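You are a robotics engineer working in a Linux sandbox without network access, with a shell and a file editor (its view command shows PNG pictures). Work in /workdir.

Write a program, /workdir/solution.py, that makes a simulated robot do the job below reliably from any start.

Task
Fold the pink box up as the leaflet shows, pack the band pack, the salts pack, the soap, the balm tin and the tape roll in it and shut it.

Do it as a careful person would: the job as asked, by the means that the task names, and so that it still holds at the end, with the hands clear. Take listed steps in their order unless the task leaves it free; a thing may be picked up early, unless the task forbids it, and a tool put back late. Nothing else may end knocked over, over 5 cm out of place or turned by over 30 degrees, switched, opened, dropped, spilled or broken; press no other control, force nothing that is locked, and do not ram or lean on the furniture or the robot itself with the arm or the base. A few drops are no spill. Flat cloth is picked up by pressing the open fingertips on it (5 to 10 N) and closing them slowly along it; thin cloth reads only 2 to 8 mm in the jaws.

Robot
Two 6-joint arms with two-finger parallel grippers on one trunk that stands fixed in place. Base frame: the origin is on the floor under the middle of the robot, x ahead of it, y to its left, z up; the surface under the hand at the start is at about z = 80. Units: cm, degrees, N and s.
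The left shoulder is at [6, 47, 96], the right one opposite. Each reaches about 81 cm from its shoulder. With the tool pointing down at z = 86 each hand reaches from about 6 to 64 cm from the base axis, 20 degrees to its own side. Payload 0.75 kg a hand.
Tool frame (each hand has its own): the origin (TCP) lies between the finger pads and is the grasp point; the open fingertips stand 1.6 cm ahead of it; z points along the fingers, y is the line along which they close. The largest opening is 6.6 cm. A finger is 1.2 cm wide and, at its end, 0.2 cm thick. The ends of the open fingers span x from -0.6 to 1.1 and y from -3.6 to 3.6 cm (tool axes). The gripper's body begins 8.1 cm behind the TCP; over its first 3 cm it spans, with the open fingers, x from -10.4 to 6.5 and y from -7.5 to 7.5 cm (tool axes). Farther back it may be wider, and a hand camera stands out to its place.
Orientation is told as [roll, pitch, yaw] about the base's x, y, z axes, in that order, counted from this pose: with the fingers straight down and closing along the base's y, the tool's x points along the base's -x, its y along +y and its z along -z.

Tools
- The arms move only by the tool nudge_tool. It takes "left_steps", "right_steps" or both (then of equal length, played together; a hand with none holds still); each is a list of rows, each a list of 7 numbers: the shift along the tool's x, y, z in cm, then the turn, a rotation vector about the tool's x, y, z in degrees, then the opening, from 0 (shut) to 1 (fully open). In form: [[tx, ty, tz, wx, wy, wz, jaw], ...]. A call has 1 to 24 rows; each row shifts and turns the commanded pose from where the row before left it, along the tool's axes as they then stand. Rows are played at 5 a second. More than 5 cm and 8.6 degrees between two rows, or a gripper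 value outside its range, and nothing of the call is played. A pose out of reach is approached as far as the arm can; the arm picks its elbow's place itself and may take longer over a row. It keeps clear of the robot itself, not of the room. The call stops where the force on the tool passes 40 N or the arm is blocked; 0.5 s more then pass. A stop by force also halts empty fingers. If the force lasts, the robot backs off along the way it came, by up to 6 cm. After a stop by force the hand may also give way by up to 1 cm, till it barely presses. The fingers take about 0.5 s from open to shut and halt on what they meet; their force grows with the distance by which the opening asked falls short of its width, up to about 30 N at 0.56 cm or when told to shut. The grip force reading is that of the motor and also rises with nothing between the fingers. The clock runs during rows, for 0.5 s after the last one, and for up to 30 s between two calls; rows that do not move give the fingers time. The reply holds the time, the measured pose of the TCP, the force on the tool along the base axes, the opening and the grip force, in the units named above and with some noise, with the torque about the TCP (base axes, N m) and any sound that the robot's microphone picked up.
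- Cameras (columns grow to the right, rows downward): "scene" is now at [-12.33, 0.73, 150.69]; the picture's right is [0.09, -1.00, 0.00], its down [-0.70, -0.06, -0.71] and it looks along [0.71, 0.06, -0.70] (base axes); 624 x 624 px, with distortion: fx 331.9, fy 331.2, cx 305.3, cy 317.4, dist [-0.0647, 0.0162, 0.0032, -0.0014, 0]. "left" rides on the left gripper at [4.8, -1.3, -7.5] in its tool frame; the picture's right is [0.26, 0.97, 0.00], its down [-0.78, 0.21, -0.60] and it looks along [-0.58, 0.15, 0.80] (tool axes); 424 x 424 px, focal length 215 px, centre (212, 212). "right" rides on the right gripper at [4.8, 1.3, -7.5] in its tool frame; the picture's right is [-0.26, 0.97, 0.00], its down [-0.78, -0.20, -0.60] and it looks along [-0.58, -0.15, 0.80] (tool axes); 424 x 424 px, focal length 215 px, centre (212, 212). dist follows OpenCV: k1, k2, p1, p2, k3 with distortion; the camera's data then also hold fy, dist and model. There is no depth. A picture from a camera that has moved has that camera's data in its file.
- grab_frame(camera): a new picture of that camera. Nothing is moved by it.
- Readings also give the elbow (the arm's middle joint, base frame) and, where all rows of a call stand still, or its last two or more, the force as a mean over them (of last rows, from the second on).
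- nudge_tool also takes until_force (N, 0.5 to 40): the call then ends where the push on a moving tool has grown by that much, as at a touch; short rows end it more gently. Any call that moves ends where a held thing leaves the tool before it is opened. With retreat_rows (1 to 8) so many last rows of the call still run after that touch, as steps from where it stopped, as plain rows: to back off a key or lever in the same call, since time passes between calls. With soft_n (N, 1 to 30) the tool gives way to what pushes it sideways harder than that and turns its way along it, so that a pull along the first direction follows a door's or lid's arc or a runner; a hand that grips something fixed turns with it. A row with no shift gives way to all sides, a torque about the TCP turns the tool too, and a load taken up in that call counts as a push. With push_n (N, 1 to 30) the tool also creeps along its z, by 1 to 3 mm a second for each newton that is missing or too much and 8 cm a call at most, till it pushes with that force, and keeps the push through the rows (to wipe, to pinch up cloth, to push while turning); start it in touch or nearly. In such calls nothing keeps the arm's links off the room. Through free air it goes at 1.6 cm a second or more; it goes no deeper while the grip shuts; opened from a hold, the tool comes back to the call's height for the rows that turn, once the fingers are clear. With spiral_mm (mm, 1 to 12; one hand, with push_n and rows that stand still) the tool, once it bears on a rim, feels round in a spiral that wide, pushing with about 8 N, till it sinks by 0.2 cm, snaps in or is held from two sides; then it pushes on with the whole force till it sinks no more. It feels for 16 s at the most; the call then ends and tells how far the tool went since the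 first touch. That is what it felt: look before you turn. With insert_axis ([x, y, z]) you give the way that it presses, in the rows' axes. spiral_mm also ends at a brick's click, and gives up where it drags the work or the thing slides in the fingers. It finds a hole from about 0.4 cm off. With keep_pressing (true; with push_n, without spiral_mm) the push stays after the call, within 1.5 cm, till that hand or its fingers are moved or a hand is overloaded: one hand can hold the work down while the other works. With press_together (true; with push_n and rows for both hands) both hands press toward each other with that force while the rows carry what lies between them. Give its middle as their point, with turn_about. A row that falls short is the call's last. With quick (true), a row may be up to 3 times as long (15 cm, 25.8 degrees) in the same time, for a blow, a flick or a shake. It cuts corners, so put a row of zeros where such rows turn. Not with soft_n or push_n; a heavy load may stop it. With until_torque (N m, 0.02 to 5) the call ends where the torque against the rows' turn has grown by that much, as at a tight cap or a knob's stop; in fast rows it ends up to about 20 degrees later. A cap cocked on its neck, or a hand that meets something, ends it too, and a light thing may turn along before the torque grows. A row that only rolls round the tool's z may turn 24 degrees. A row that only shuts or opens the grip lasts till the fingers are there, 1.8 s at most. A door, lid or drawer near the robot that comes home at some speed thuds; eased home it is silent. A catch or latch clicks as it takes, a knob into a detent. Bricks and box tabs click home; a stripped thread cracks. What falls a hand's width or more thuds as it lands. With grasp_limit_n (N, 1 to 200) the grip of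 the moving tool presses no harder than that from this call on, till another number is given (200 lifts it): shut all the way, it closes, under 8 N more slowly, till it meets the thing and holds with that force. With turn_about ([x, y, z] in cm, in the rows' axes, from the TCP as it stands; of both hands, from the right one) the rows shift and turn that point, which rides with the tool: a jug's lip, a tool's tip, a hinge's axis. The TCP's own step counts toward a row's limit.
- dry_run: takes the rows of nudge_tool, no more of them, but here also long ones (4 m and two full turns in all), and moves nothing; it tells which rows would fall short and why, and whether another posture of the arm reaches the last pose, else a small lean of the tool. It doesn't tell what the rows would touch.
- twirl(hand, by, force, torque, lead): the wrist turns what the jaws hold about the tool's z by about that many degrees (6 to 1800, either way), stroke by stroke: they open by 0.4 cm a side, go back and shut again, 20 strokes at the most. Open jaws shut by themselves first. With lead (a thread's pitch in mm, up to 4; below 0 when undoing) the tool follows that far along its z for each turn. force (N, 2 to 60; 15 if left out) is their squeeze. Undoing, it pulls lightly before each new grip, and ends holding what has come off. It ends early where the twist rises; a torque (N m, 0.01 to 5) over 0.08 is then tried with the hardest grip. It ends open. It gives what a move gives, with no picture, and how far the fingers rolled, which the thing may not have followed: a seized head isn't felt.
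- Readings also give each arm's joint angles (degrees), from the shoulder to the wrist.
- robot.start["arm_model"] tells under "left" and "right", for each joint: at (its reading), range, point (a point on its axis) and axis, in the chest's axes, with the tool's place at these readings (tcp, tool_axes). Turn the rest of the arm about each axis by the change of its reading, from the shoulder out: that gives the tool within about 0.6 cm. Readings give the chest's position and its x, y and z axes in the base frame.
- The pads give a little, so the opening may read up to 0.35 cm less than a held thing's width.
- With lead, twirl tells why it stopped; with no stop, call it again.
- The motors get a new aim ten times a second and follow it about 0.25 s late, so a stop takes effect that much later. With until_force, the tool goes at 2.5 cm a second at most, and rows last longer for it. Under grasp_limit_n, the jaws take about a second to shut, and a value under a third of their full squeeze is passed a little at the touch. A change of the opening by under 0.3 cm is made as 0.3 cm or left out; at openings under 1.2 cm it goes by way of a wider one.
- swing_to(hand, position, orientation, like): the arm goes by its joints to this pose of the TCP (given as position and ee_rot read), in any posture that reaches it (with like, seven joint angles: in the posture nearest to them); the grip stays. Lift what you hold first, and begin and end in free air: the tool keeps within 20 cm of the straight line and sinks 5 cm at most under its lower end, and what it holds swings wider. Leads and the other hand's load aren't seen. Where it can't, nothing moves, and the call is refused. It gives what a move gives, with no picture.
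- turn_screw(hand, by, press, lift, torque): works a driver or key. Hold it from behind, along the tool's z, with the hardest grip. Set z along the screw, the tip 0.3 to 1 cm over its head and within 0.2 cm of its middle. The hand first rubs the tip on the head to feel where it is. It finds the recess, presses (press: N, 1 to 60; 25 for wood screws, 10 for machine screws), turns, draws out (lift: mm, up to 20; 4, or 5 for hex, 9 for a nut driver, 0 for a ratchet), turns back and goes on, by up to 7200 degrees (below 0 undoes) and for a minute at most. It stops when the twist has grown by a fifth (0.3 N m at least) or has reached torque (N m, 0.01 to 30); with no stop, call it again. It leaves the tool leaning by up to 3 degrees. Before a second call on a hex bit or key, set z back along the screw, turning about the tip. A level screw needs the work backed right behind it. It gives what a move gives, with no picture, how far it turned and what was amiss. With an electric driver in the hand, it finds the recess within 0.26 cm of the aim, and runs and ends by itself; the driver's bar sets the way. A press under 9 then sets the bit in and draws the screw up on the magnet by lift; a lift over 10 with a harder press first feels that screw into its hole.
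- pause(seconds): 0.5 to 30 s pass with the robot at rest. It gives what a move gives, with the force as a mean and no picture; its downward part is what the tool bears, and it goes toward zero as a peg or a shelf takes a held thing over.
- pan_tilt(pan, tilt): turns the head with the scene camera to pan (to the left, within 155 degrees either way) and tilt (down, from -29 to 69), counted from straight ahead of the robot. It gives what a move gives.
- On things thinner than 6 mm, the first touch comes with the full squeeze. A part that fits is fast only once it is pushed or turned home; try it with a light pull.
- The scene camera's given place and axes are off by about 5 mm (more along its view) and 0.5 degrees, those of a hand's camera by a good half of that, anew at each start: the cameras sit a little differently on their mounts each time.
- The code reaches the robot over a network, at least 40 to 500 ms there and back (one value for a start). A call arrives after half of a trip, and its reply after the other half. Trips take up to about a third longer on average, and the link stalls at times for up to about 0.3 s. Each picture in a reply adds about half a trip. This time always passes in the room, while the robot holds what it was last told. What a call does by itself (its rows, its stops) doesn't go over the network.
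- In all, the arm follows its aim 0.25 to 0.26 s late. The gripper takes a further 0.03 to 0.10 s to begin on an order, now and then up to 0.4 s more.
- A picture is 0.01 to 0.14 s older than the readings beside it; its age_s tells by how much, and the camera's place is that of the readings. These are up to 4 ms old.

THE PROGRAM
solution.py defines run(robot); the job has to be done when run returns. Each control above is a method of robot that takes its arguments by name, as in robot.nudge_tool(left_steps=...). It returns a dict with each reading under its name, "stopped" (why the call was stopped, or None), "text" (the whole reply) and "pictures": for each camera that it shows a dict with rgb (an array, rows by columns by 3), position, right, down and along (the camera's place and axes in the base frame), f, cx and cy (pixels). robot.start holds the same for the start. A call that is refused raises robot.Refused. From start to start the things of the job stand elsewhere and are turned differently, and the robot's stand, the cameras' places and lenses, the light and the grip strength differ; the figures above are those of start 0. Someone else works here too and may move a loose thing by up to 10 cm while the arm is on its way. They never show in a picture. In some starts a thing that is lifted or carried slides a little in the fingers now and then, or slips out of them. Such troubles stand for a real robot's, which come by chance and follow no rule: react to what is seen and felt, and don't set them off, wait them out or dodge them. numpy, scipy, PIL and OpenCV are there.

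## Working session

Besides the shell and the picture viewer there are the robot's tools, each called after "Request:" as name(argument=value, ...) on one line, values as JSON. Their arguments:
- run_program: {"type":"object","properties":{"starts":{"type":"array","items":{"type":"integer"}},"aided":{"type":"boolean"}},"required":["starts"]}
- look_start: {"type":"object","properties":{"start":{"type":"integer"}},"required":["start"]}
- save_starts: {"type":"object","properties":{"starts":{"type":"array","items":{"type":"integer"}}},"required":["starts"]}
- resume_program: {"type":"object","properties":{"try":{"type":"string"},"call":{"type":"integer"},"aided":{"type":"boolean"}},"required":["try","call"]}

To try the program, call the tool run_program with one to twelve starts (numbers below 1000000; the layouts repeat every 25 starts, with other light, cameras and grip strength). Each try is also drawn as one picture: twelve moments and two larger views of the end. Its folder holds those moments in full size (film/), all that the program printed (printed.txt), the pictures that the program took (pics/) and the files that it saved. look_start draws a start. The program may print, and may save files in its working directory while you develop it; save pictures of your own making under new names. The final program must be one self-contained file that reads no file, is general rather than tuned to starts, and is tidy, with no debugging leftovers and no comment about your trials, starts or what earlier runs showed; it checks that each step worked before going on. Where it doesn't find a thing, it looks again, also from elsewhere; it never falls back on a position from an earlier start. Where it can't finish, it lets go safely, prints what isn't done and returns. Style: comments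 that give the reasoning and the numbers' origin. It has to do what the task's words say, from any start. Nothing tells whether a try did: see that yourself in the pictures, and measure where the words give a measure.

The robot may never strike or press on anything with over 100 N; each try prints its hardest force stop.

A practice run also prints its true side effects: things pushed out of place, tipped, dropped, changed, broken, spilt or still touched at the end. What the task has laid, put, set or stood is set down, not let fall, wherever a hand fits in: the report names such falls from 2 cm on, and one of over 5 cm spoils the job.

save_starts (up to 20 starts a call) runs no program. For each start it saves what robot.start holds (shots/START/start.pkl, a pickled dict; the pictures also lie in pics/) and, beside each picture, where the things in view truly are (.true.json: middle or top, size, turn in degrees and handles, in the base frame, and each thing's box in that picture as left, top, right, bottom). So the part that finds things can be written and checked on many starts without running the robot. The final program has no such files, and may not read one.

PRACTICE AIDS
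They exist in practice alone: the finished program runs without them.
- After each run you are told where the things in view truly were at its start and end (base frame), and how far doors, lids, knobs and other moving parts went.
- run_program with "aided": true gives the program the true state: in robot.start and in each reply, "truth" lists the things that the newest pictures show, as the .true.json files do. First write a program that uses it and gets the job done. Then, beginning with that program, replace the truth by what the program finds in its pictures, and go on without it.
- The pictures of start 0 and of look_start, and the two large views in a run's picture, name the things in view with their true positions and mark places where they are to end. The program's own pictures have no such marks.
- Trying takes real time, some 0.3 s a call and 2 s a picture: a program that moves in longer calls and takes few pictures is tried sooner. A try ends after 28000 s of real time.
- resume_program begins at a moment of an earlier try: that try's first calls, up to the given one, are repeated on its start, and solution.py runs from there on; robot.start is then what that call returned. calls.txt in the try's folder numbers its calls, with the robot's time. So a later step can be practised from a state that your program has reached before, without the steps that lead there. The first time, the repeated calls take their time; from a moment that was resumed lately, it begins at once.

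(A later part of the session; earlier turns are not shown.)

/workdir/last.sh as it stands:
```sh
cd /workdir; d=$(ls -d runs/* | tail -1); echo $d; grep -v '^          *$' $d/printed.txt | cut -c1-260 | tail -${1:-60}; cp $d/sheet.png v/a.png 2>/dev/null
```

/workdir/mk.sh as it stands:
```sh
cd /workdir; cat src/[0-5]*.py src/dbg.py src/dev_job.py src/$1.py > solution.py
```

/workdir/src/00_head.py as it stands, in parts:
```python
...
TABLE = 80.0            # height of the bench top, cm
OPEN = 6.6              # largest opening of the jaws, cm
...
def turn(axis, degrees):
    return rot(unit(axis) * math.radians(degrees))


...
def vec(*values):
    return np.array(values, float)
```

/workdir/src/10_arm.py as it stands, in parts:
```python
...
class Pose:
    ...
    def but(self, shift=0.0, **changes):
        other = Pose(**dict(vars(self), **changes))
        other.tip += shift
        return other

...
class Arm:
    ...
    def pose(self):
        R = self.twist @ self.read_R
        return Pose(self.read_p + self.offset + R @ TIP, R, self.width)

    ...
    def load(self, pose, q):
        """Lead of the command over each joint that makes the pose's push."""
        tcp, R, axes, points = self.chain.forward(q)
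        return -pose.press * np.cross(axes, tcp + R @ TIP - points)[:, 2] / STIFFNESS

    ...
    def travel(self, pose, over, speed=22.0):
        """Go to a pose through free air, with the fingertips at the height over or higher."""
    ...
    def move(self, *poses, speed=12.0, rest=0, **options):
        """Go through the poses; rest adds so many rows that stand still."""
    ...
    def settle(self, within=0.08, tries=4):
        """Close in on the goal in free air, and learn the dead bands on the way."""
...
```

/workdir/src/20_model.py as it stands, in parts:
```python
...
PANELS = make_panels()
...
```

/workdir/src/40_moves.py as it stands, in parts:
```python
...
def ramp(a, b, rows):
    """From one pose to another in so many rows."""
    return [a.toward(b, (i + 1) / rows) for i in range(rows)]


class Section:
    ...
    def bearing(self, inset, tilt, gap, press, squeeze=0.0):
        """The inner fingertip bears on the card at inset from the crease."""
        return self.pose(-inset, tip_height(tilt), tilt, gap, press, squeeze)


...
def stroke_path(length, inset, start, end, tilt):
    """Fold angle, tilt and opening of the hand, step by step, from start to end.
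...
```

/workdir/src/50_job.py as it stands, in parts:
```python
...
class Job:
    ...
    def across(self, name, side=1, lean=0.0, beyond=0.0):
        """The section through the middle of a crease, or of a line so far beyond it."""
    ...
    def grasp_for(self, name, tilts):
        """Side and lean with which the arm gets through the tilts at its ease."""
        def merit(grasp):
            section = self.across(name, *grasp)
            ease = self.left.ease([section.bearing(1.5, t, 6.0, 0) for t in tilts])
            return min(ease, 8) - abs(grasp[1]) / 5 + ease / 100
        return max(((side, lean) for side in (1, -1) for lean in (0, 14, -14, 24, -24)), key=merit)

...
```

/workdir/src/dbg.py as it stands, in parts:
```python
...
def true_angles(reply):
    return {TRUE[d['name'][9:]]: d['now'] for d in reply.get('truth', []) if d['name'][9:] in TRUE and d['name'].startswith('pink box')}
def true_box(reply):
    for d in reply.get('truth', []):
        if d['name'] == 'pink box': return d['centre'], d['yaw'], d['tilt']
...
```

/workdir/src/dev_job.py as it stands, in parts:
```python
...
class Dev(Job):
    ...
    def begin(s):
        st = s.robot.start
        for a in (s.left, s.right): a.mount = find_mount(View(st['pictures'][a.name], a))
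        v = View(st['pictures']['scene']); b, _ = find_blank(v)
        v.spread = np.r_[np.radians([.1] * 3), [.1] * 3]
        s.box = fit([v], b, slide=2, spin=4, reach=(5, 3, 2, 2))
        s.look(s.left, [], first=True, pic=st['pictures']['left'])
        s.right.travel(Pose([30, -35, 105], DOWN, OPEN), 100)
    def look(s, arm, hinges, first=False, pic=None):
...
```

```bash
cd /workdir && grep -l push_n src/* runs/*/printed.txt; grep -n push_n src/* | head; cat src/x4.py; cat src/x3.py | head -40; ls runs/025_start16
```

```text
def run(robot):
    L = Lab(robot); a = L.left
    L.right.move(Pose([30, -35, 108], DOWN, OPEN), speed=25)
    out = []
    for yaw in (0, 90):
        R = turn(Z, -20) @ turn(X, -35) @ turn(Y, -20) @ turn(Z, -yaw) @ DOWN
        a.move(Pose([16, 2, 118], R, 5), speed=15); a.settle()
        pic = robot.grab_frame(camera='scene')['pictures']['scene']
        out.append((pic, a.pose().tip, a.pose().R, a.width))
    for g in (6.6, 3, 0):
        a.grip(g); out.append((robot.grab_frame(camera='left')['pictures']['left'], a.pose().tip, a.pose().R, a.width))
    pickle.dump(out, open('fingers.pkl', 'wb'))
def run(robot):
    import os
    st = pickle.load(open('/workdir/shots/16/start.pkl', 'rb'))
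    for k in ('arm_model', 'chest position'): robot.start.setdefault(k, st[k])
    L = Lab(robot); a = L.left
    log = pickle.load(open('/workdir/runs/011_start16/log.pkl', 'rb'))[-1]
    a.twist, a.offset, a.mount = log[3:6]; a.goal = a.pose()
    L.box = Box(48.5, 24, -3)
    def tips(c):
        p = a.pose(); out = []
        sg = np.sign(p.R[:, 1] @ c.o)
        for s in (-1, 1):
            q = p.tip + s * sg * p.gap / 2 * p.R[:, 1] - c.c
            out += [q @ c.o, q @ c.n]
        return np.array(out)
    def rep(c, name, text):
        th = true_angles(a.reply).get(name, np.nan)
        print(text, 'in/out', tips(c), 'th %.1f' % th, 'w%.2f' % a.width, 'gf', a.reply['left_finger_force'], 'F', a.reply['left_force'], (true_box(a.reply) or [0])[0], (a.reply['stopped'] or '')[:70])
    try:
        name = 'wing-'
        for rnd in range(3):
            a.move(Crease(L.box, name, Y).pose(-3.5, 8, 0, OPEN, finger=-1), speed=15); a.settle(); L.look(a, slide=1.5)
            c = Crease(L.box, name, Y); U = -4.3
            a.move(c.pose(U, 4.5, 0, OPEN, finger=-1), c.pose(U, 1, 3, OPEN, finger=-1))
            a.move(c.pose(U, .3, 5, OPEN, 16, finger=-1), speed=3); rep(c, name, 'down')
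            for g, t in ((5, 10), (4.2, 30), (3.5, 35), (2.9, 35), (2.3, 35), (1.7, 35), (1.1, 35)):
                a.move(c.pose(U, .3 + .2 * math.sin(math.radians(t)), t, g, 16, finger=-1), speed=3, rest=2); rep(c, name, 'g%.1f t%d' % (g, t))
            L.snap('left')
            if rnd == 1:
                a.take(robot.pause(seconds=20)); rep(c, name, 'held')
            a.move(c.pose(U, .42, 35, 3, 4, finger=-1), c.pose(U, .4, 20, 5, 4, finger=-1), c.pose(U, .4, 5, OPEN, 4, finger=-1), speed=3); rep(c, name, 'free')
            a.move(c.pose(U, 8, 0, OPEN, 0, finger=-1)); rep(c, name, 'up')
    finally:
        L.end()
calls.txt
film
film.png
log.pkl
pics
printed.txt
sheet.png
solution.py
state_ears.pkl
state_inner.pkl
state_side-.pkl
state_sides.pkl
```

View /workdir/runs/025_start16/film.png

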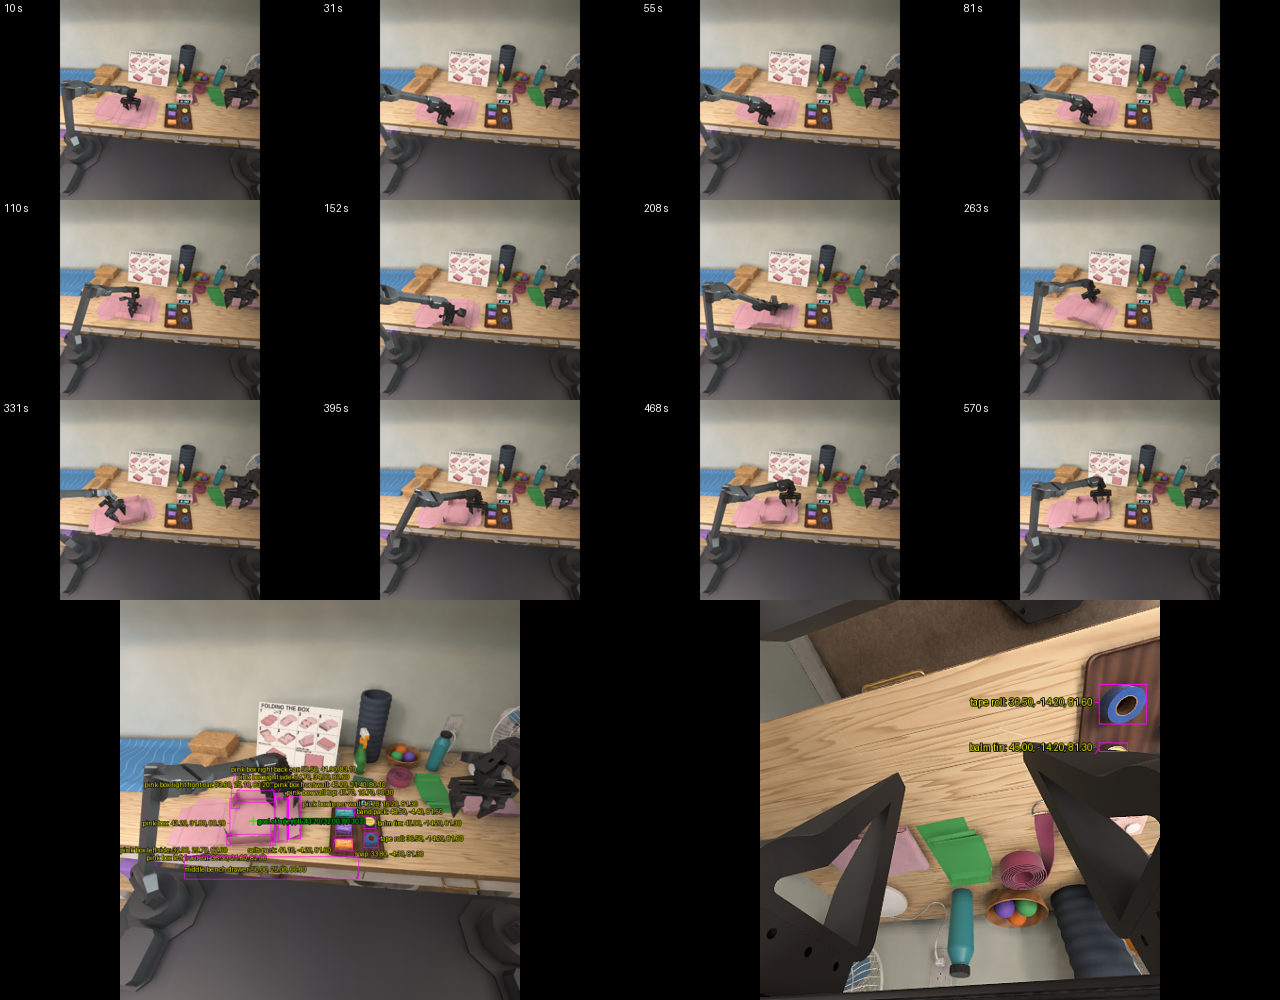

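```bash
cd /workdir && cat > src/x8.py <<'E'
def attempt(J, name, grasp, tilt, press, p1, p2, extra=3, top=14, back=0.0):
    arm = J.left
    crease, hinges, beyond, length = name, [name], 0.0, PANELS[name].length
    if name == 'inner': crease, hinges, beyond, length = 'top', ['top', 'inner'], .33, 5.1
    tb = true_box(arm.reply)
    if tb: J.box.p, J.box.R = vec(*tb[0][:2], TABLE), turn(Z, tb[1])
    s = J.across(crease, *grasp, beyond)
    inset = min(1.5, OPEN - 0.45 - length)
    steps = stroke_path(length, inset, 0, top, tilt)
    arm.move(s.pose(-inset, 1.1, tilt, OPEN)); arm.settle(0.12, 1)
    arm.move(*ramp(arm.goal, s.bearing(inset, tilt, OPEN, press), 3))
    before = arm.pose()
    ok = arm.move(arm.goal.but(squeeze=OPEN), rest=4 if p1 >= 8 else 7, grasp_limit_n=p1)
    now = arm.pose()
    slid = (now.tip - before.tip) @ s.out + (before.gap - now.gap) / 2
    spare = now.gap - steps[0][2]
    rt = math.degrees(math.asin(now.R[2, 1] * np.sign(now.R[:, 1] @ s.out)))
    s.origin += s.out * ((now.tip - s.origin) @ s.out - now.gap / 2 + inset)
    arm.goal = s.bearing(inset, tilt, now.gap, press, OPEN)
    ang = -1
    if ok:
        path = [s.bearing(inset, t, gap + spare, press + extra, OPEN) for angle, t, gap, sliding in steps[1:]]
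        ok = arm.move(*ramp(arm.goal, path[0], 2), *path[1:], speed=6, grasp_limit_n=p2)
        tr = true_angles(arm.reply); ang = sum(tr.get(h, np.nan) for h in hinges)
    w = arm.width
    print('%-6s t%.1f P%d+%d p%d/%d | rt %.1f slid %.2f spare %.2f dw %.2f ang %.0f %s' % (name, tilt, press, extra, p1, p2, rt, slid, spare, w - now.gap, ang, 'OK' if ang > 9 else '' if ok else 'STOP'))
    lifted = arm.goal.but(0.8 * Z, gap=arm.width, press=0.0, squeeze=0.0)
    arm.move(*ramp(arm.goal.but(gap=min(OPEN, arm.width + .4), squeeze=0.0), lifted.but(gap=min(OPEN, w + .6)), 2), s.pose(-inset, 2, 0, OPEN))
    return ang
def script(J):
    J.load('019_start16', 'drag')
    V = [(-2.1, 12, 9, 9), (-2.1, 12, 9, 5), (-2.1, 12, 5, 5), (-2.1, 17, 9, 9), (-1.4, 12, 9, 9), (-1.4, 17, 6, 6), (-2.7, 12, 9, 9), (-2.7, 17, 6, 6), (-2.1, 12, 3, 3), (-2.1, 17, 14, 14)]
    for name in ('side-', 'inner', 'wing-', 'flap'):
        crease = 'top' if name == 'inner' else name
        grasp = J.grasp_for(crease, range(-3, 58, 10)); print(name, grasp)
        for i, v in enumerate(V):
            if i % 5 == 0:
                J.left.travel(J.across(crease, *grasp).pose(-2, 7.5, 0, OPEN), TABLE + 7); J.look(J.left, [crease])
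            attempt(J, name, grasp, *v)
E
sh mk.sh x8
```

```text
(no output)
```

Request:
resume_program(try="runs/019_start16", call=6, aided=true)

```text
start 16: the program ran to its end; ended at 351 s after 249 calls; force stops 1, the hardest at 54 N; side effects: none; picture: runs/026_start16/film.png
truly, at the start (base frame, cm): pink box middle [49.6, 24.3, 80.1], turned -3.0 degrees; band pack middle [48.5, -4.4, 81.5], turned -87.0 degrees; pink box inside top [49.6, 24.5, 80.3], turned -3.0 degrees; salts pack middle [41.1, -4.2, 81.6], turned -94.0 degrees; soap middle [33.8, -4.3, 81.3], turned -88.0 degrees; balm tin middle [45.0, -14.2, 81.3], turned -90.0 degrees; tape roll middle [36.5, -14.2, 81.6], turned -90.0 degrees; dark goods tray middle [41.0, -9.0, 80.5], turned -90.0 degrees; add key middle [58.1, -10.5, 85.9], slid to -0.0 (shut 0.0, open 0.2); start key middle [58.1, -14.5, 85.9], slid to -0.0 (shut 0.0, open 0.2); pink box left front ear middle [35.4, 14.3, 80.1], turned to -0.0 degrees (shut 90.0, open 0.0); pink box left side middle [36.0, 25.0, 80.1], turned to 0.0 degrees (shut 90.0, open 0.0); clear key middle [58.1, -18.5, 85.9], slid to -0.0 (shut 0.0, open 0.2); hold timer middle [57.5, -14.5, 82.9], turned -90.0 degrees; pink box left back ear middle [36.6, 35.6, 80.1], turned to 0.0 degrees (shut 90.0, open 0.0); strap ring middle [54.7, -24.5, 80.2], turned 0.0 degrees
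truly, at the end (base frame, cm): pink box middle [41.6, 28.5, 80.2], turned -4.0 degrees; band pack middle [48.5, -4.4, 81.5], turned -87.0 degrees; pink box inside top [41.7, 28.7, 80.3], turned -4.0 degrees; salts pack middle [41.1, -4.2, 81.6], turned -94.0 degrees; soap middle [33.8, -4.3, 81.3], turned -88.0 degrees; balm tin middle [45.0, -14.2, 81.3], turned -90.0 degrees; tape roll middle [36.5, -14.2, 81.6], turned -90.0 degrees; pink box lid flap middle [43.8, 58.8, 80.2], turned to 0.0 degrees (shut 90.0, open 0.0); pink box lid middle [43.1, 49.2, 80.1], turned to 0.0 degrees (shut 90.0, open 0.0); pink box right lid wing middle [55.7, 48.6, 80.2], turned to 0.1 degrees (shut 90.0, open 0.0); pink box left lid wing middle [30.6, 50.4, 80.2], turned to 0.1 degrees (shut 90.0, open 0.0); pink box back wall middle [42.4, 39.1, 80.2], turned to -0.0 degrees (shut 90.0, open 0.0); pink box right back ear middle [56.0, 38.1, 80.2], turned to 0.0 degrees (shut 90.0, open 0.0); pink box left back ear middle [28.8, 40.0, 80.2], turned to 0.1 degrees (shut 90.0, open 0.0); yoga block middle [66.5, 68.5, 83.8], turned -9.0 degrees; pink box right side middle [55.2, 27.5, 80.2], turned to 0.0 degrees (shut 90.0, open 0.0)
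truly, parts that move: add key slides from 0 (shut) to 2 (open) mm: -0 at the start, -0 to -0 on the way, -0 at the end; start key slides from 0 (shut) to 2 (open) mm: -0 at the start, -0 to -0 on the way, -0 at the end; pink box left front ear turns from 90 (shut) to 0 (open) degrees: -0 at the start, -0 to -0 on the way, 0 at the end; pink box left side turns from 90 (shut) to 0 (open) degrees: 0 at the start, 0 to 13.2 on the way, 0.1 at the end; clear key slides from 0 (shut) to 2 (open) mm: -0 at the start, -0 to -0 on the way, -0 at the end; pink box left back ear turns from 90 (shut) to 0 (open) degrees: 0 at the start, 0 to 0.1 on the way, 0.1 at the end; pink box back wall turns from 90 (shut) to 0 (open) degrees: 0 at the start, -0.1 to 0 on the way, -0 at the end; pink box front wall turns from 90 (shut) to 0 (open) degrees: 0 at the start, 0 to 0.1 on the way, -0 at the end
```

```bash
cd /workdir; sh last.sh 130
```

```text
runs/026_start16
side- (-1, 0)
look 8 q0.93 102 tw [-1.9  1.   4.4] box [44.5 26.4] -5.2 ([44.4, 26.3], -5.0) side-=0
side-  t-2.1 P12+3 p9/9 | rt -1.9 slid 0.35 spare -0.45 dw -0.22 ang 13 OK
side-  t-2.1 P12+3 p9/5 | rt -1.9 slid 0.27 spare -0.45 dw -0.05 ang 13 OK
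side-  t-2.1 P12+3 p5/5 | rt -1.9 slid 0.35 spare -0.53 dw -0.95 ang 0 
side-  t-2.1 P17+3 p9/9 | rt -1.7 slid 0.20 spare -0.56 dw -0.06 ang 12 OK
side-  t-1.4 P12+3 p9/9 | rt -1.1 slid 0.23 spare -0.56 dw -1.60 ang 0 
look 37 q0.99 114 tw [-1.8  1.2  4.7] box [43.1 25.8] -5.1 ([43.0, 25.8], -5.0) side-=0
side-  t-1.4 P17+3 p6/6 | rt -1.4 slid 0.03 spare -0.50 dw -0.06 ang 13 OK
side-  t-2.7 P12+3 p9/9 | rt -2.3 slid -0.00 spare 0.34 dw -1.38 ang 0 
side-  t-2.7 P17+3 p6/6 | rt -2.5 slid 0.09 spare -0.17 dw -1.71 ang 0 
side-  t-2.1 P12+3 p3/3 | rt -1.9 slid 0.15 spare -0.25 dw -0.03 ang 13 OK
side-  t-2.1 P17+3 p14/14 | rt -2.0 slid 0.12 spare -0.39 dw -0.06 ang 13 OK
inner (1, 0)
look 65 q0.80 97 tw [-1.6  1.3  3.8] box [42.4 25.1] -4.8 ([42.4, 25.2], -5.0) top=0
inner  t-2.1 P12+3 p9/9 | rt -2.5 slid 0.11 spare 0.25 dw -0.05 ang 15 OK
inner  t-2.1 P12+3 p9/5 | rt -2.5 slid 0.06 spare 0.20 dw -0.09 ang 15 OK
inner  t-2.1 P12+3 p5/5 | rt -2.6 slid 0.09 spare 0.20 dw -0.09 ang 15 OK
inner  t-2.1 P17+3 p9/9 | rt -2.7 slid 0.06 spare 0.31 dw -0.09 ang 15 OK
inner  t-1.4 P12+3 p9/9 | rt -1.8 slid -0.02 spare 0.11 dw -0.08 ang 15 OK
look 97 q0.84 100 tw [-1.6  1.2  4.1] box [42.4 26.2] -5.0 ([42.4, 26.2], -5.0) top=0
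inner  t-1.4 P17+3 p6/6 | rt -1.8 slid 0.00 spare 0.17 dw -0.06 ang 15 OK
inner  t-2.7 P12+3 p9/9 | rt -2.7 slid 0.15 spare 0.06 dw -0.06 ang 14 OK
inner  t-2.7 P17+3 p6/6 | rt -2.6 slid 0.12 spare 0.14 dw -0.11 ang 14 OK
inner  t-2.1 P12+3 p3/3 | rt -2.5 slid 0.02 spare 0.28 dw -0.08 ang 15 OK
inner  t-2.1 P17+3 p14/14 | rt -2.5 slid 0.07 spare 0.22 dw -0.08 ang 15 OK
wing- (1, 0)
look 129 q0.88 226 tw [-2.3 -0.8  4.6] box [42.1 27.3] -5.9 ([42.3, 27.2], -6.0) wing-=0
wing-  t-2.1 P12+3 p9/9 | rt -2.6 slid 0.14 spare -0.14 dw -0.06 ang 14 OK
wing-  t-2.1 P12+3 p9/5 | rt -2.3 slid 0.15 spare -0.11 dw -0.14 ang 13 OK
wing-  t-2.1 P12+3 p5/5 | rt -2.3 slid 0.15 spare -0.37 dw -0.05 ang 13 OK
wing-  t-2.1 P17+3 p9/9 | rt -2.5 slid 0.15 spare -0.34 dw -0.08 ang 13 OK
wing-  t-1.4 P12+3 p9/9 | rt -1.8 slid 0.18 spare -0.23 dw -1.28 ang 1 
look 161 q0.87 227 tw [-2.2 -0.9  4.7] box [42.2 27.2] -6.0 ([42.2, 27.2], -6.0) wing-=1
wing-  t-1.4 P17+3 p6/6 | rt -1.6 slid 0.23 spare -0.28 dw -1.43 ang 1 
wing-  t-2.7 P12+3 p9/9 | rt -2.7 slid 0.18 spare -0.48 dw -0.08 ang 14 OK
wing-  t-2.7 P17+3 p6/6 | rt -2.7 slid 0.16 spare -0.53 dw -0.06 ang 12 OK
   STOP 179 stopped in row 2 (left hand): the force on the tool passed its limit at 54 N (the readings are from after the 
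wing-  t-2.1 P12+3 p3/3 | rt -2.4 slid 0.27 spare -0.84 dw -1.54 ang 1 
wing-  t-2.1 P17+3 p14/14 | rt -2.3 slid 0.19 spare -0.67 dw -0.37 ang 13 OK
flap (-1, 0)
look 193 q1.00 45 tw [-2.3 -0.9  4.3] box [41.7 27.3] -4.9 ([41.7, 27.3], -5.0) flap=0
flap   t-2.1 P12+3 p9/9 | rt -2.6 slid 0.07 spare -0.30 dw -0.08 ang 14 OK
flap   t-2.1 P12+3 p9/5 | rt -1.8 slid 0.23 spare 0.04 dw -1.32 ang 1 
flap   t-2.1 P12+3 p5/5 | rt -2.5 slid 0.06 spare -0.35 dw -1.29 ang 0 
flap   t-2.1 P17+3 p9/9 | rt -2.8 slid -0.00 spare -0.41 dw -0.05 ang 14 OK
flap   t-1.4 P12+3 p9/9 | rt -1.2 slid 0.32 spare 0.07 dw -1.60 ang 0 
look 225 q0.98 46 tw [-2.2 -0.9  4.5] box [41.7 27.9] -4.0 ([41.7, 27.9], -4.0) flap=0
flap   t-1.4 P17+3 p6/6 | rt -1.3 slid 0.09 spare -0.07 dw -1.54 ang 1 
flap   t-2.7 P12+3 p9/9 | rt -3.2 slid 0.12 spare -0.46 dw -0.06 ang 15 OK
flap   t-2.7 P17+3 p6/6 | rt -2.9 slid 0.35 spare 0.57 dw -1.68 ang 0 
flap   t-2.1 P12+3 p3/3 | rt -2.5 slid 0.06 spare -0.35 dw -1.26 ang 1 
flap   t-2.1 P17+3 p14/14 | rt -1.9 slid 0.13 spare -0.04 dw -0.09 ang 15 OK
```

```bash
cd /workdir && python3 - <<'E'
s=open('src/x8.py').read()
a=s.index('def script')
s=s[:a]+'''def script(J):
    J.begin()
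    V = [(-2.3, 17, 14, 14), (-2.9, 17, 14, 14), (-2.9, 17, 19, 19), (-2.3, 13, 14, 14), (-1.6, 17, 14, 14), (-2.3, 20, 19, 19)]
    for name in ('side-', 'inner', 'side+', 'wing-', 'flap'):
        crease = 'top' if name == 'inner' else name
        grasp = J.grasp_for(crease, range(-3, 20, 10)); print(name, grasp)
        try:
            for i, v in enumerate(V):
                if i % 6 == 0:
                    J.left.travel(J.across(crease, *grasp).pose(-2, 7.5, 0, OPEN), TABLE + 7); J.look(J.left, [crease])
                attempt(J, name, grasp, *v)
        except Trouble as e: print(e)
'''
open('src/x8.py','w').write(s)
E
sh mk.sh x8
cat > lastn.sh <<'E'
cd /workdir; for d in $(ls -d runs/* | tail -$1); do echo "#### $d"; grep -v '^          *$' $d/printed.txt | grep -E "${3:-.}" | cut -c1-220 | tail -${2:-60}; done
E
```

```text
(no output)
```

Request:
run_program(starts=[0,12,3], aided=true)

```text
start 0: the program ran to its end; ended at 265 s after 151 calls; force stops 2, the hardest at 51 N; side effects: none; picture: runs/027_start0/film.png
truly, at the start (base frame, cm): pink box middle [44.4, 25.4, 80.1], turned -34.0 degrees; band pack middle [42.6, -4.0, 81.5], turned -84.0 degrees; pink box inside top [44.5, 25.6, 80.3], turned -34.0 degrees; salts pack middle [35.2, -4.2, 81.6], turned -91.0 degrees; soap middle [27.9, -4.6, 81.3], turned -85.0 degrees; balm tin middle [39.6, -13.9, 81.3], turned -87.0 degrees; tape roll middle [31.1, -14.4, 81.6], turned -87.0 degrees; dark goods tray middle [35.4, -9.0, 80.5], turned -87.0 degrees; add key middle [53.1, -10.5, 85.9], slid to -0.0 (shut 0.0, open 0.2); start key middle [53.1, -14.5, 85.9], slid to -0.0 (shut 0.0, open 0.2); clear key middle [53.1, -18.5, 85.9], slid to -0.0 (shut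 0.0, open 0.2); hold timer middle [52.5, -14.5, 82.9], turned -90.0 degrees; pink box left front ear middle [27.1, 24.0, 80.1], turned to -0.0 degrees (shut 90.0, open 0.0); pink box wall top middle [37.0, 14.3, 80.1], turned to -0.0 degrees (shut 90.0, open 0.0); pink box front wall middle [38.5, 16.6, 80.1], turned to -0.0 degrees (shut 90.0, open 0.0); pink box inner wall middle [35.4, 12.0, 80.1], turned to -0.0 degrees (shut 90.0, open 0.0)
truly, at the end (base frame, cm): pink box middle [47.6, 24.8, 80.2], turned -33.0 degrees; band pack middle [42.6, -4.0, 81.5], turned -84.0 degrees; pink box inside top [47.7, 24.9, 80.3], turned -33.0 degrees; salts pack middle [35.2, -4.2, 81.6], turned -91.0 degrees; soap middle [27.9, -4.6, 81.3], turned -85.0 degrees; balm tin middle [39.6, -13.9, 81.3], turned -87.0 degrees; tape roll middle [31.1, -14.4, 81.6], turned -87.0 degrees; pink box lid flap middle [64.2, 50.2, 80.2], turned to 0.1 degrees (shut 90.0, open 0.0); pink box lid middle [58.9, 42.2, 80.1], turned to -0.0 degrees (shut 90.0, open 0.0); pink box left lid wing middle [48.5, 49.3, 80.2], turned to 0.1 degrees (shut 90.0, open 0.0); pink box right lid wing middle [69.6, 35.6, 80.2], turned to 0.1 degrees (shut 90.0, open 0.0); yoga block middle [61.5, 68.5, 83.8], turned -9.0 degrees; pink box back wall middle [53.4, 33.7, 80.1], turned to 0.0 degrees (shut 90.0, open 0.0); pink box left back ear middle [42.0, 41.1, 80.2], turned to 0.4 degrees (shut 90.0, open 0.0); pink box right back ear middle [64.8, 26.2, 80.2], turned to 0.0 degrees (shut 90.0, open 0.0); yoga block middle [87.2, 68.8, 83.8], turned 84.0 degrees
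truly, parts that move: add key slides from 0 (shut) to 2 (open) mm: -0 at the start, -0 to -0 on the way, -0 at the end; start key slides from 0 (shut) to 2 (open) mm: -0 at the start, -0 to -0 on the way, -0 at the end; clear key slides from 0 (shut) to 2 (open) mm: -0 at the start, -0 to -0 on the way, -0 at the end; pink box left front ear turns from 90 (shut) to 0 (open) degrees: -0 at the start, -0 to 0.5 on the way, 0.5 at the end; pink box wall top turns from 90 (shut) to 0 (open) degrees: -0 at the start, -0 to 7.8 on the way, 0.6 at the end; pink box front wall turns from 90 (shut) to 0 (open) degrees: -0 at the start, -0.1 to -0 on the way, -0 at the end; pink box inner wall turns from 90 (shut) to 0 (open) degrees: -0 at the start, -0 to 7.4 on the way, 0.3 at the end; pink box left side turns from 90 (shut) to 0 (open) degrees: 0 at the start, -0.1 to 14.2 on the way, 0 at the end

start 12: the program ran to its end; ended at 266 s after 187 calls; force stops 5, the hardest at 63 N; side effects: none; picture: runs/027_start12/film.png
truly, at the start (base frame, cm): pink box middle [37.5, 15.6, 80.1], turned -12.0 degrees; band pack middle [43.4, -15.1, 81.5], turned -88.0 degrees; pink box inside top [37.5, 15.8, 80.3], turned -12.0 degrees; salts pack middle [36.0, -14.8, 81.6], turned -95.0 degrees; soap middle [28.7, -14.8, 81.3], turned -89.0 degrees; balm tin middle [39.7, -24.9, 81.3], turned -91.0 degrees; tape roll middle [31.2, -24.8, 81.6], turned -91.0 degrees; pink box wall top middle [34.7, 2.5, 80.1], turned to -0.0 degrees (shut 90.0, open 0.0); pink box front wall middle [35.3, 5.2, 80.1], turned to -0.0 degrees (shut 90.0, open 0.0); pink box left front ear middle [22.0, 7.9, 80.1], turned to -0.0 degrees (shut 90.0, open 0.0); pink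 box inner wall middle [34.2, -0.2, 80.1], turned to -0.0 degrees (shut 90.0, open 0.0); pink box left side middle [24.2, 18.4, 80.1], turned to 0.0 degrees (shut 90.0, open 0.0); dark goods tray middle [35.8, -19.6, 80.5], turned -91.0 degrees; pink box right front ear middle [48.6, 2.3, 80.1], turned to -0.0 degrees (shut 90.0, open 0.0); add key middle [53.1, -20.5, 85.9], slid to -0.0 (shut 0.0, open 0.2); start key middle [53.1, -24.5, 85.9], slid to -0.0 (shut 0.0, open 0.2)
truly, at the end (base frame, cm): pink box middle [40.0, 16.1, 80.2], turned -15.0 degrees; band pack middle [43.4, -15.1, 81.5], turned -88.0 degrees; pink box inside top [40.0, 16.3, 80.3], turned -15.0 degrees; salts pack middle [36.0, -14.8, 81.6], turned -95.0 degrees; soap middle [28.7, -14.8, 81.3], turned -89.0 degrees; balm tin middle [39.7, -24.9, 81.3], turned -91.0 degrees; tape roll middle [31.2, -24.8, 81.6], turned -91.0 degrees; pink box lid flap middle [48.0, 45.4, 80.2], turned to 0.0 degrees (shut 90.0, open 0.0); pink box lid middle [45.4, 36.1, 80.1], turned to 0.0 degrees (shut 90.0, open 0.0); pink box left lid wing middle [33.4, 39.7, 80.2], turned to 0.3 degrees (shut 90.0, open 0.0); pink box right lid wing middle [57.7, 33.1, 80.2], turned to 0.1 degrees (shut 90.0, open 0.0); yoga block middle [61.5, 58.5, 83.8], turned -9.0 degrees; pink box back wall middle [42.8, 26.4, 80.2], turned to -0.0 degrees (shut 90.0, open 0.0); pink box left back ear middle [29.6, 29.9, 80.2], turned to 0.1 degrees (shut 90.0, open 0.0); pink box right back ear middle [55.9, 22.7, 80.2], turned to 0.0 degrees (shut 90.0, open 0.0); dark goods tray middle [35.8, -19.6, 80.5], turned -91.0 degrees
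truly, parts that move: pink box wall top turns from 90 (shut) to 0 (open) degrees: -0 at the start, -0.2 to 7 on the way, 0.3 at the end; pink box front wall turns from 90 (shut) to 0 (open) degrees: -0 at the start, -0.1 to 0.3 on the way, 0.3 at the end; pink box left front ear turns from 90 (shut) to 0 (open) degrees: -0 at the start, -0 to -0 on the way, 0 at the end; pink box inner wall turns from 90 (shut) to 0 (open) degrees: -0 at the start, -0.1 to 9.7 on the way, 0.4 at the end; pink box left side turns from 90 (shut) to 0 (open) degrees: 0 at the start, 0 to 13 on the way, 0.1 at the end; pink box right front ear turns from 90 (shut) to 0 (open) degrees: -0 at the start, -0 to 0.1 on the way, 0 at the end; add key slides from 0 (shut) to 2 (open) mm: -0 at the start, -0 to -0 on the way, -0 at the end; start key slides from 0 (shut) to 2 (open) mm: -0 at the start, -0 to -0 on the way, -0 at the end

start 3: the program ran to its end; ended at 250 s after 188 calls; force stops 3, the hardest at 53 N; side effects: none; picture: runs/027_start3/film.png
truly, at the start (base frame, cm): pink box middle [44.5, 36.3, 80.1], turned -7.0 degrees; band pack middle [48.5, 5.6, 81.5], turned -87.0 degrees; pink box inside top [44.6, 36.5, 80.3], turned -7.0 degrees; salts pack middle [41.1, 5.8, 81.6], turned -94.0 degrees; soap middle [33.8, 5.7, 81.3], turned -88.0 degrees; balm tin middle [45.0, -4.2, 81.3], turned -90.0 degrees; tape roll middle [36.5, -4.2, 81.6], turned -90.0 degrees; dark goods tray middle [41.0, 1.0, 80.5], turned -90.0 degrees; pink box left front ear middle [29.7, 27.4, 80.1], turned to -0.0 degrees (shut 90.0, open 0.0); pink box front wall middle [43.2, 25.8, 80.1], turned to -0.0 degrees (shut 90.0, open 0.0); pink box left side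 middle [31.0, 38.1, 80.1], turned to 0.0 degrees (shut 90.0, open 0.0); pink box wall top middle [42.8, 23.0, 80.1], turned to -0.0 degrees (shut 90.0, open 0.0); add key middle [58.1, -0.5, 85.9], slid to -0.0 (shut 0.0, open 0.2); start key middle [58.1, -4.5, 85.9], slid to -0.0 (shut 0.0, open 0.2); pink box inner wall middle [42.4, 20.3, 80.1], turned to -0.0 degrees (shut 90.0, open 0.0); clear key middle [58.1, -8.5, 85.9], slid to -0.0 (shut 0.0, open 0.2)
truly, at the end (base frame, cm): pink box middle [43.7, 38.1, 80.2], turned -8.0 degrees; band pack middle [48.5, 5.6, 81.5], turned -87.0 degrees; pink box inside top [43.7, 38.3, 80.3], turned -8.0 degrees; salts pack middle [41.1, 5.8, 81.6], turned -94.0 degrees; soap middle [33.8, 5.7, 81.3], turned -88.0 degrees; balm tin middle [45.0, -4.2, 81.3], turned -90.0 degrees; tape roll middle [36.5, -4.2, 81.6], turned -90.0 degrees; pink box lid flap middle [47.8, 68.2, 80.2], turned to 0.1 degrees (shut 90.0, open 0.0); pink box lid middle [46.5, 58.7, 80.1], turned to -0.0 degrees (shut 90.0, open 0.0); pink box right lid wing middle [59.0, 57.3, 80.2], turned to 0.1 degrees (shut 90.0, open 0.0); pink box left lid wing middle [34.1, 60.7, 80.2], turned to 0.1 degrees (shut 90.0, open 0.0); pink box back wall middle [45.2, 48.7, 80.1], turned to 0.0 degrees (shut 90.0, open 0.0); yoga block middle [66.5, 78.5, 83.8], turned -9.0 degrees; pink box right back ear middle [58.6, 46.8, 80.2], turned to 0.1 degrees (shut 90.0, open 0.0); pink box left back ear middle [31.7, 50.5, 80.2], turned to 0.4 degrees (shut 90.0, open 0.0); pink box right side middle [57.2, 36.3, 80.2], turned to 0.1 degrees (shut 90.0, open 0.0)
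truly, parts that move: pink box left front ear turns from 90 (shut) to 0 (open) degrees: -0 at the start, -0 to 0.5 on the way, 0.3 at the end; pink box front wall turns from 90 (shut) to 0 (open) degrees: -0 at the start, -0.1 to 0.3 on the way, 0.2 at the end; pink box left side turns from 90 (shut) to 0 (open) degrees: 0 at the start, -0.3 to 12.4 on the way, 0 at the end; pink box wall top turns from 90 (shut) to 0 (open) degrees: -0 at the start, -0 to 7.4 on the way, 0.1 at the end; add key slides from 0 (shut) to 2 (open) mm: -0 at the start, -0 to -0 on the way, -0 at the end; start key slides from 0 (shut) to 2 (open) mm: -0 at the start, -0 to -0 on the way, -0 at the end; pink box inner wall turns from 90 (shut) to 0 (open) degrees: -0 at the start, -0.2 to 9.1 on the way, 0.2 at the end; clear key slides from 0 (shut) to 2 (open) mm: -0 at the start, -0 to -0 on the way, -0 at the end
```

```bash
cd /workdir; sh lastn.sh 3 60 | cut -c1-130
```

```text
#### runs/027_start0
look 0 q0.97 319 tw [ 2.9 -1.5 -1.9] box [44.  25.8] -32.0 None 
side- (-1, 0)
look 3 q0.97 112 tw [ 2.2 -0.5 -5.4] box [44.4 25.5] -33.5 ([44.4, 25.4], -34.0) side-=0
side-  t-2.3 P17+3 p14/14 | rt -2.6 slid 0.10 spare -0.25 dw -0.08 ang 14 OK
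side-  t-2.9 P17+3 p14/14 | rt -2.9 slid 0.21 spare -0.33 dw -0.05 ang 13 OK
   STOP 17 stopped in row 2 (left hand): the force on the tool passed its limit at 51 N (the readings are from after the 
side-  t-2.9 P17+3 p19/19 | rt -2.7 slid 0.11 spare 0.24 dw 0.00 ang -1 STOP
side-  t-2.3 P13+3 p14/14 | rt -2.1 slid 0.10 spare -0.30 dw -0.08 ang 14 OK
side-  t-1.6 P17+3 p14/14 | rt -1.9 slid 0.07 spare -0.27 dw -0.06 ang 14 OK
   STOP 33 stopped in row 3 (left hand): the force on the tool passed its limit at 44 N (the readings are from after the 
side-  t-2.3 P20+3 p19/19 | rt -2.6 slid 3.27 spare -6.16 dw 0.00 ang -0 
inner (1, 0)
look 38 q0.83 124 tw [ 2.8 -1.5 -5.5] box [47.1 23.9] -34.0 ([47.1, 23.9], -34.0) top=-0
inner  t-2.3 P17+3 p14/14 | rt -3.0 slid 0.04 spare -0.14 dw -0.08 ang 14 OK
inner  t-2.9 P17+3 p14/14 | rt -3.2 slid 0.65 spare -0.46 dw -0.06 ang 14 OK
inner  t-2.9 P17+3 p19/19 | rt -3.4 slid 0.90 spare -0.73 dw -0.06 ang 14 OK
inner  t-2.3 P13+3 p14/14 | rt -2.9 slid 0.04 spare -0.08 dw -0.09 ang 15 OK
inner  t-1.6 P17+3 p14/14 | rt -2.4 slid -0.03 spare -0.11 dw -0.08 ang 15 OK
inner  t-2.3 P20+3 p19/19 | rt -2.9 slid 0.04 spare -0.25 dw -0.05 ang 14 OK
side+ (-1, 0)
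a pose is out of the left arm's reach
wing- (1, 0)
look 76 q0.95 241 tw [ 3.3  0.5 -5.4] box [47.2 24.2] -35.0 ([47.2, 24.3], -35.0) wing-=0
wing-  t-2.3 P17+3 p14/14 | rt -2.4 slid 0.06 spare -0.31 dw -0.08 ang 14 OK
wing-  t-2.9 P17+3 p14/14 | rt -3.0 slid 0.43 spare -0.61 dw -0.05 ang 13 OK
wing-  t-2.9 P17+3 p19/19 | rt -3.1 slid 0.80 spare -0.88 dw -0.13 ang 13 OK
wing-  t-2.3 P13+3 p14/14 | rt -2.2 slid 0.19 spare -0.18 dw -0.08 ang 14 OK
wing-  t-1.6 P17+3 p14/14 | rt -2.0 slid 0.29 spare -0.15 dw -0.11 ang 14 OK
wing-  t-2.3 P20+3 p19/19 | rt -2.2 slid 0.39 spare -0.26 dw -0.08 ang 14 OK
flap (1, -14)
look 115 q0.89 75 tw [ 3.5  0.1 -5. ] box [47.6 25.1] -34.9 ([47.5, 24.9], -35.0) flap=0
flap   t-2.3 P17+3 p14/14 | rt -2.4 slid 0.62 spare 0.22 dw -0.22 ang 14 OK
flap   t-2.9 P17+3 p14/14 | rt -2.6 slid 0.88 spare -0.21 dw -0.08 ang 12 OK
flap   t-2.9 P17+3 p19/19 | rt -2.7 slid 1.08 spare -0.40 dw -0.30 ang 12 OK
flap   t-2.3 P13+3 p14/14 | rt -2.6 slid 0.93 spare -0.08 dw -0.27 ang 13 OK
flap   t-1.6 P17+3 p14/14 | rt -1.5 slid 0.00 spare 0.22 dw -0.08 ang 14 OK
flap   t-2.3 P20+3 p19/19 | rt -2.4 slid 0.74 spare -0.08 dw -0.11 ang 14 OK
#### runs/027_start12
look 0 q0.97 316 tw [-1.1 -2.   1.5] box [38.1 15.9] -14.4 None 
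side- (1, 0)
look 3 q0.96 107 tw [-0.8 -1.9  2.3] box [37.5 15.7] -12.2 ([37.5, 15.6], -12.0) side-=0
side-  t-2.3 P17+3 p14/14 | rt -2.1 slid 0.35 spare -0.39 dw -0.07 ang 13 OK
side-  t-2.9 P17+3 p14/14 | rt -2.8 slid 0.18 spare -0.58 dw -0.03 ang 12 OK
side-  t-2.9 P17+3 p19/19 | rt -2.9 slid 0.28 spare -0.61 dw -2.05 ang 1 
side-  t-2.3 P13+3 p14/14 | rt -2.4 slid 0.25 spare -0.55 dw -0.19 ang 12 OK
side-  t-1.6 P17+3 p14/14 | rt -1.8 slid 0.14 spare -0.42 dw -0.07 ang 13 OK
side-  t-2.3 P20+3 p19/19 | rt -2.5 slid 0.17 spare -0.42 dw -0.56 ang 11 OK
   STOP 38 stopped in row 2 (left hand): the force on the tool passed its limit at 52 N (the readings are from after the 
inner (-1, 0)
look 40 q0.86 67 tw [-1.5 -2.3  3.2] box [38.4 15.7] -11.2 ([38.4, 15.5], -11.0) top=-0
inner  t-2.3 P17+3 p14/14 | rt -2.2 slid 0.90 spare -0.77 dw -0.03 ang 12 OK
inner  t-2.9 P17+3 p14/14 | rt -2.5 slid 1.02 spare -1.08 dw -0.03 ang 12 OK
inner  t-2.9 P17+3 p19/19 | rt -2.5 slid 1.62 spare -1.73 dw -0.03 ang 11 OK
inner  t-2.3 P13+3 p14/14 | rt -2.2 slid 0.81 spare -1.04 dw -0.10 ang 12 OK
inner  t-1.6 P17+3 p14/14 | rt -2.0 slid 0.35 spare -0.46 dw -0.06 ang 14 OK
inner  t-2.3 P20+3 p19/19 | rt -2.2 slid 0.87 spare -0.80 dw -0.06 ang 12 OK
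side+ (1, 0)
look 80 q0.95 151 tw [ 0.1 -2.2  3. ] box [38.8 16.7] -12.9 ([38.8, 16.6], -13.0) side+=0
side+  t-2.3 P17+3 p14/14 | rt -2.6 slid 0.43 spare 0.04 dw -0.19 ang 14 OK
side+  t-2.9 P17+3 p14/14 | rt -2.9 slid 0.19 spare -0.18 dw -0.24 ang 12 OK
side+  t-2.9 P17+3 p19/19 | rt -3.0 slid 0.47 spare -0.52 dw -3.56 ang 0 
side+  t-2.3 P13+3 p14/14 | rt -2.7 slid 0.20 spare -0.12 dw -1.73 ang 0 
side+  t-1.6 P17+3 p14/14 | rt -2.0 slid 0.08 spare -0.12 dw -1.70 ang 0 
side+  t-2.3 P20+3 p19/19 | rt -2.9 slid 0.27 spare -0.18 dw -2.69 ang 0 
wing- (-1, 0)
look 116 q0.88 36 tw [ 0.8 -2.2  2.8] box [38.3 16.4] -13.0 ([38.3, 16.5], -13.0) wing-=0
wing-  t-2.3 P17+3 p14/14 | rt -2.4 slid 0.13 spare -0.79 dw -0.04 ang 13 OK
   STOP 122 stopped in row 1 (left hand): the force on the tool passed its limit at 53 N (the readings are from after the 
wing-  t-2.9 P17+3 p14/14 | rt -3.3 slid 0.16 spare -1.32 dw -0.03 ang 11 OK
   STOP 127 stopped in row 2 (left hand): the force on the tool passed its limit at 53 N (the readings are from after the 
   STOP 131 stopped in row 2 (left hand): the force on the tool passed its limit at 50 N (the readings are from after the 
wing-  t-2.9 P17+3 p19/19 | rt -2.7 slid 0.11 spare 0.41 dw 0.00 ang -1 STOP
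wing-  t-2.3 P13+3 p14/14 | rt -2.5 slid 0.19 spare -0.51 dw -0.10 ang 13 OK
wing-  t-1.6 P17+3 p14/14 | rt -1.8 slid 0.18 spare -0.42 dw -0.06 ang 13 OK
wing-  t-2.3 P20+3 p19/19 | rt -2.7 slid 0.18 spare -0.61 dw -0.06 ang 13 OK
   STOP 149 stopped in row 2 (left hand): the force on the tool passed its limit at 63 N (the readings are from after the 
flap (-1, 0)
look 151 q1.00 45 tw [ 1.5 -1.9  2.8] box [39.4 15.9] -15.1 ([39.4, 16.0], -15.0) flap=0
flap   t-2.3 P17+3 p14/14 | rt -2.8 slid 0.63 spare -0.14 dw -0.09 ang 13 OK
flap   t-2.9 P17+3 p14/14 | rt -2.9 slid 0.80 spare -0.35 dw -0.06 ang 12 OK
flap   t-2.9 P17+3 p19/19 | rt -3.0 slid 0.79 spare -0.48 dw -0.06 ang 12 OK
flap   t-2.3 P13+3 p14/14 | rt -2.8 slid 0.15 spare -0.10 dw -0.07 ang 14 OK
flap   t-1.6 P17+3 p14/14 | rt -2.3 slid 0.11 spare -0.14 dw -0.06 ang 13 OK
flap   t-2.3 P20+3 p19/19 | rt -2.6 slid 0.21 spare -0.26 dw -0.09 ang 13 OK
#### runs/027_start3
look 0 q0.96 315 tw [-0.4 -1.1  1.1] box [44.8 36.2] -8.2 None 
side- (1, 0)
look 3 q0.95 115 tw [ 0.1 -0.3  1.8] box [44.6 36.3] -7.1 ([44.5, 36.3], -7.0) side-=0
side-  t-2.3 P17+3 p14/14 | rt -2.2 slid 0.23 spare -0.72 dw -0.75 ang 10 OK
side-  t-2.9 P17+3 p14/14 | rt -2.6 slid 0.50 spare -0.92 dw -0.38 ang 11 OK
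   STOP 17 stopped in row 2 (left hand): the force on the tool passed its limit at 53 N (the readings are from after the 
side-  t-2.9 P17+3 p19/19 | rt -2.5 slid 0.20 spare 0.03 dw 0.00 ang -1 STOP
side-  t-2.3 P13+3 p14/14 | rt -1.7 slid 0.26 spare -0.75 dw -0.75 ang 11 OK
side-  t-1.6 P17+3 p14/14 | rt -1.5 slid 0.29 spare -0.65 dw -0.17 ang 12 OK
   STOP 33 stopped in row 3 (left hand): the force on the tool passed its limit at 44 N (the readings are from after the 
side-  t-2.3 P20+3 p19/19 | rt -2.1 slid 3.22 spare -5.96 dw -0.20 ang -0 
   STOP 36 stopped in row 1 (left hand): the force on the tool passed its limit at 52 N (the readings are from after the 
inner (1, 0)
look 38 q0.86 156 tw [-0.2 -0.7  1.2] box [49.  35.7] -6.9 ([49.0, 35.7], -7.0) top=-0
inner  t-2.3 P17+3 p14/14 | rt -2.7 slid 0.55 spare -0.45 dw -0.07 ang 13 OK
inner  t-2.9 P17+3 p14/14 | rt -2.9 slid 1.16 spare -1.03 dw -0.20 ang 12 OK
inner  t-2.9 P17+3 p19/19 | rt -3.2 slid 1.36 spare -1.20 dw -0.06 ang 12 OK
inner  t-2.3 P13+3 p14/14 | rt -2.8 slid 0.82 spare -0.65 dw -0.04 ang 13 OK
inner  t-1.6 P17+3 p14/14 | rt -2.4 slid 0.01 spare -0.14 dw -0.07 ang 14 OK
inner  t-2.3 P20+3 p19/19 | rt -2.7 slid 0.59 spare -0.58 dw -0.58 ang 13 OK
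side+ (1, 0)
look 76 q0.96 152 tw [ 0.3 -0.8  1.3] box [48.7 37.2] -8.0 ([48.8, 37.1], -8.0) side+=0
side+  t-2.3 P17+3 p14/14 | rt -2.7 slid 0.59 spare -0.35 dw -0.37 ang 12 OK
side+  t-2.9 P17+3 p14/14 | rt -2.8 slid 0.98 spare -0.69 dw -0.30 ang 11 OK
side+  t-2.9 P17+3 p19/19 | rt -3.0 slid 0.78 spare -0.86 dw -0.68 ang 9 OK
side+  t-2.3 P13+3 p14/14 | rt -2.7 slid 0.42 spare -0.28 dw -0.47 ang 12 OK
side+  t-1.6 P17+3 p14/14 | rt -2.1 slid 0.10 spare -0.01 dw -0.37 ang 12 OK
side+  t-2.3 P20+3 p19/19 | rt -2.8 slid 0.48 spare -0.41 dw -0.38 ang 12 OK
wing- (-1, 0)
look 114 q0.93 41 tw [ 0.4 -0.7  1.3] box [43.1 38.3] -9.1 ([43.1, 38.3], -9.0) wing-=0
wing-  t-2.3 P17+3 p14/14 | rt -2.6 slid 0.15 spare -0.56 dw -0.07 ang 13 OK
wing-  t-2.9 P17+3 p14/14 | rt -3.1 slid 0.22 spare -0.73 dw -0.17 ang 13 OK
wing-  t-2.9 P17+3 p19/19 | rt -3.0 slid 0.28 spare -0.87 dw -0.03 ang 12 OK
wing-  t-2.3 P13+3 p14/14 | rt -2.2 slid 0.26 spare -0.80 dw -0.21 ang 12 OK
wing-  t-1.6 P17+3 p14/14 | rt -2.3 slid 0.21 spare -0.70 dw -0.07 ang 13 OK
wing-  t-2.3 P20+3 p19/19 | rt -2.1 slid 0.56 spare -1.01 dw -0.03 ang 12 OK
flap (-1, 0)
look 152 q1.00 47 tw [ 0.4 -0.7  1.5] box [43.5 38.9] -9.1 ([43.5, 38.9], -9.0) flap=0
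flap   t-2.3 P17+3 p14/14 | rt -2.9 slid 0.36 spare 0.32 dw -0.07 ang 15 OK
flap   t-2.9 P17+3 p14/14 | rt -3.1 slid 0.47 spare -0.12 dw -0.10 ang 13 OK
flap   t-2.9 P17+3 p19/19 | rt -3.1 slid 0.59 spare -0.09 dw -0.06 ang 14 OK
flap   t-2.3 P13+3 p14/14 | rt -2.9 slid 0.14 spare 0.02 dw -0.07 ang 14 OK
flap   t-1.6 P17+3 p14/14 | rt -2.4 slid 0.04 spare 0.19 dw -0.11 ang 14 OK
flap   t-2.3 P20+3 p19/19 | rt -3.0 slid 0.07 spare 0.02 dw -0.07 ang 14 OK
```

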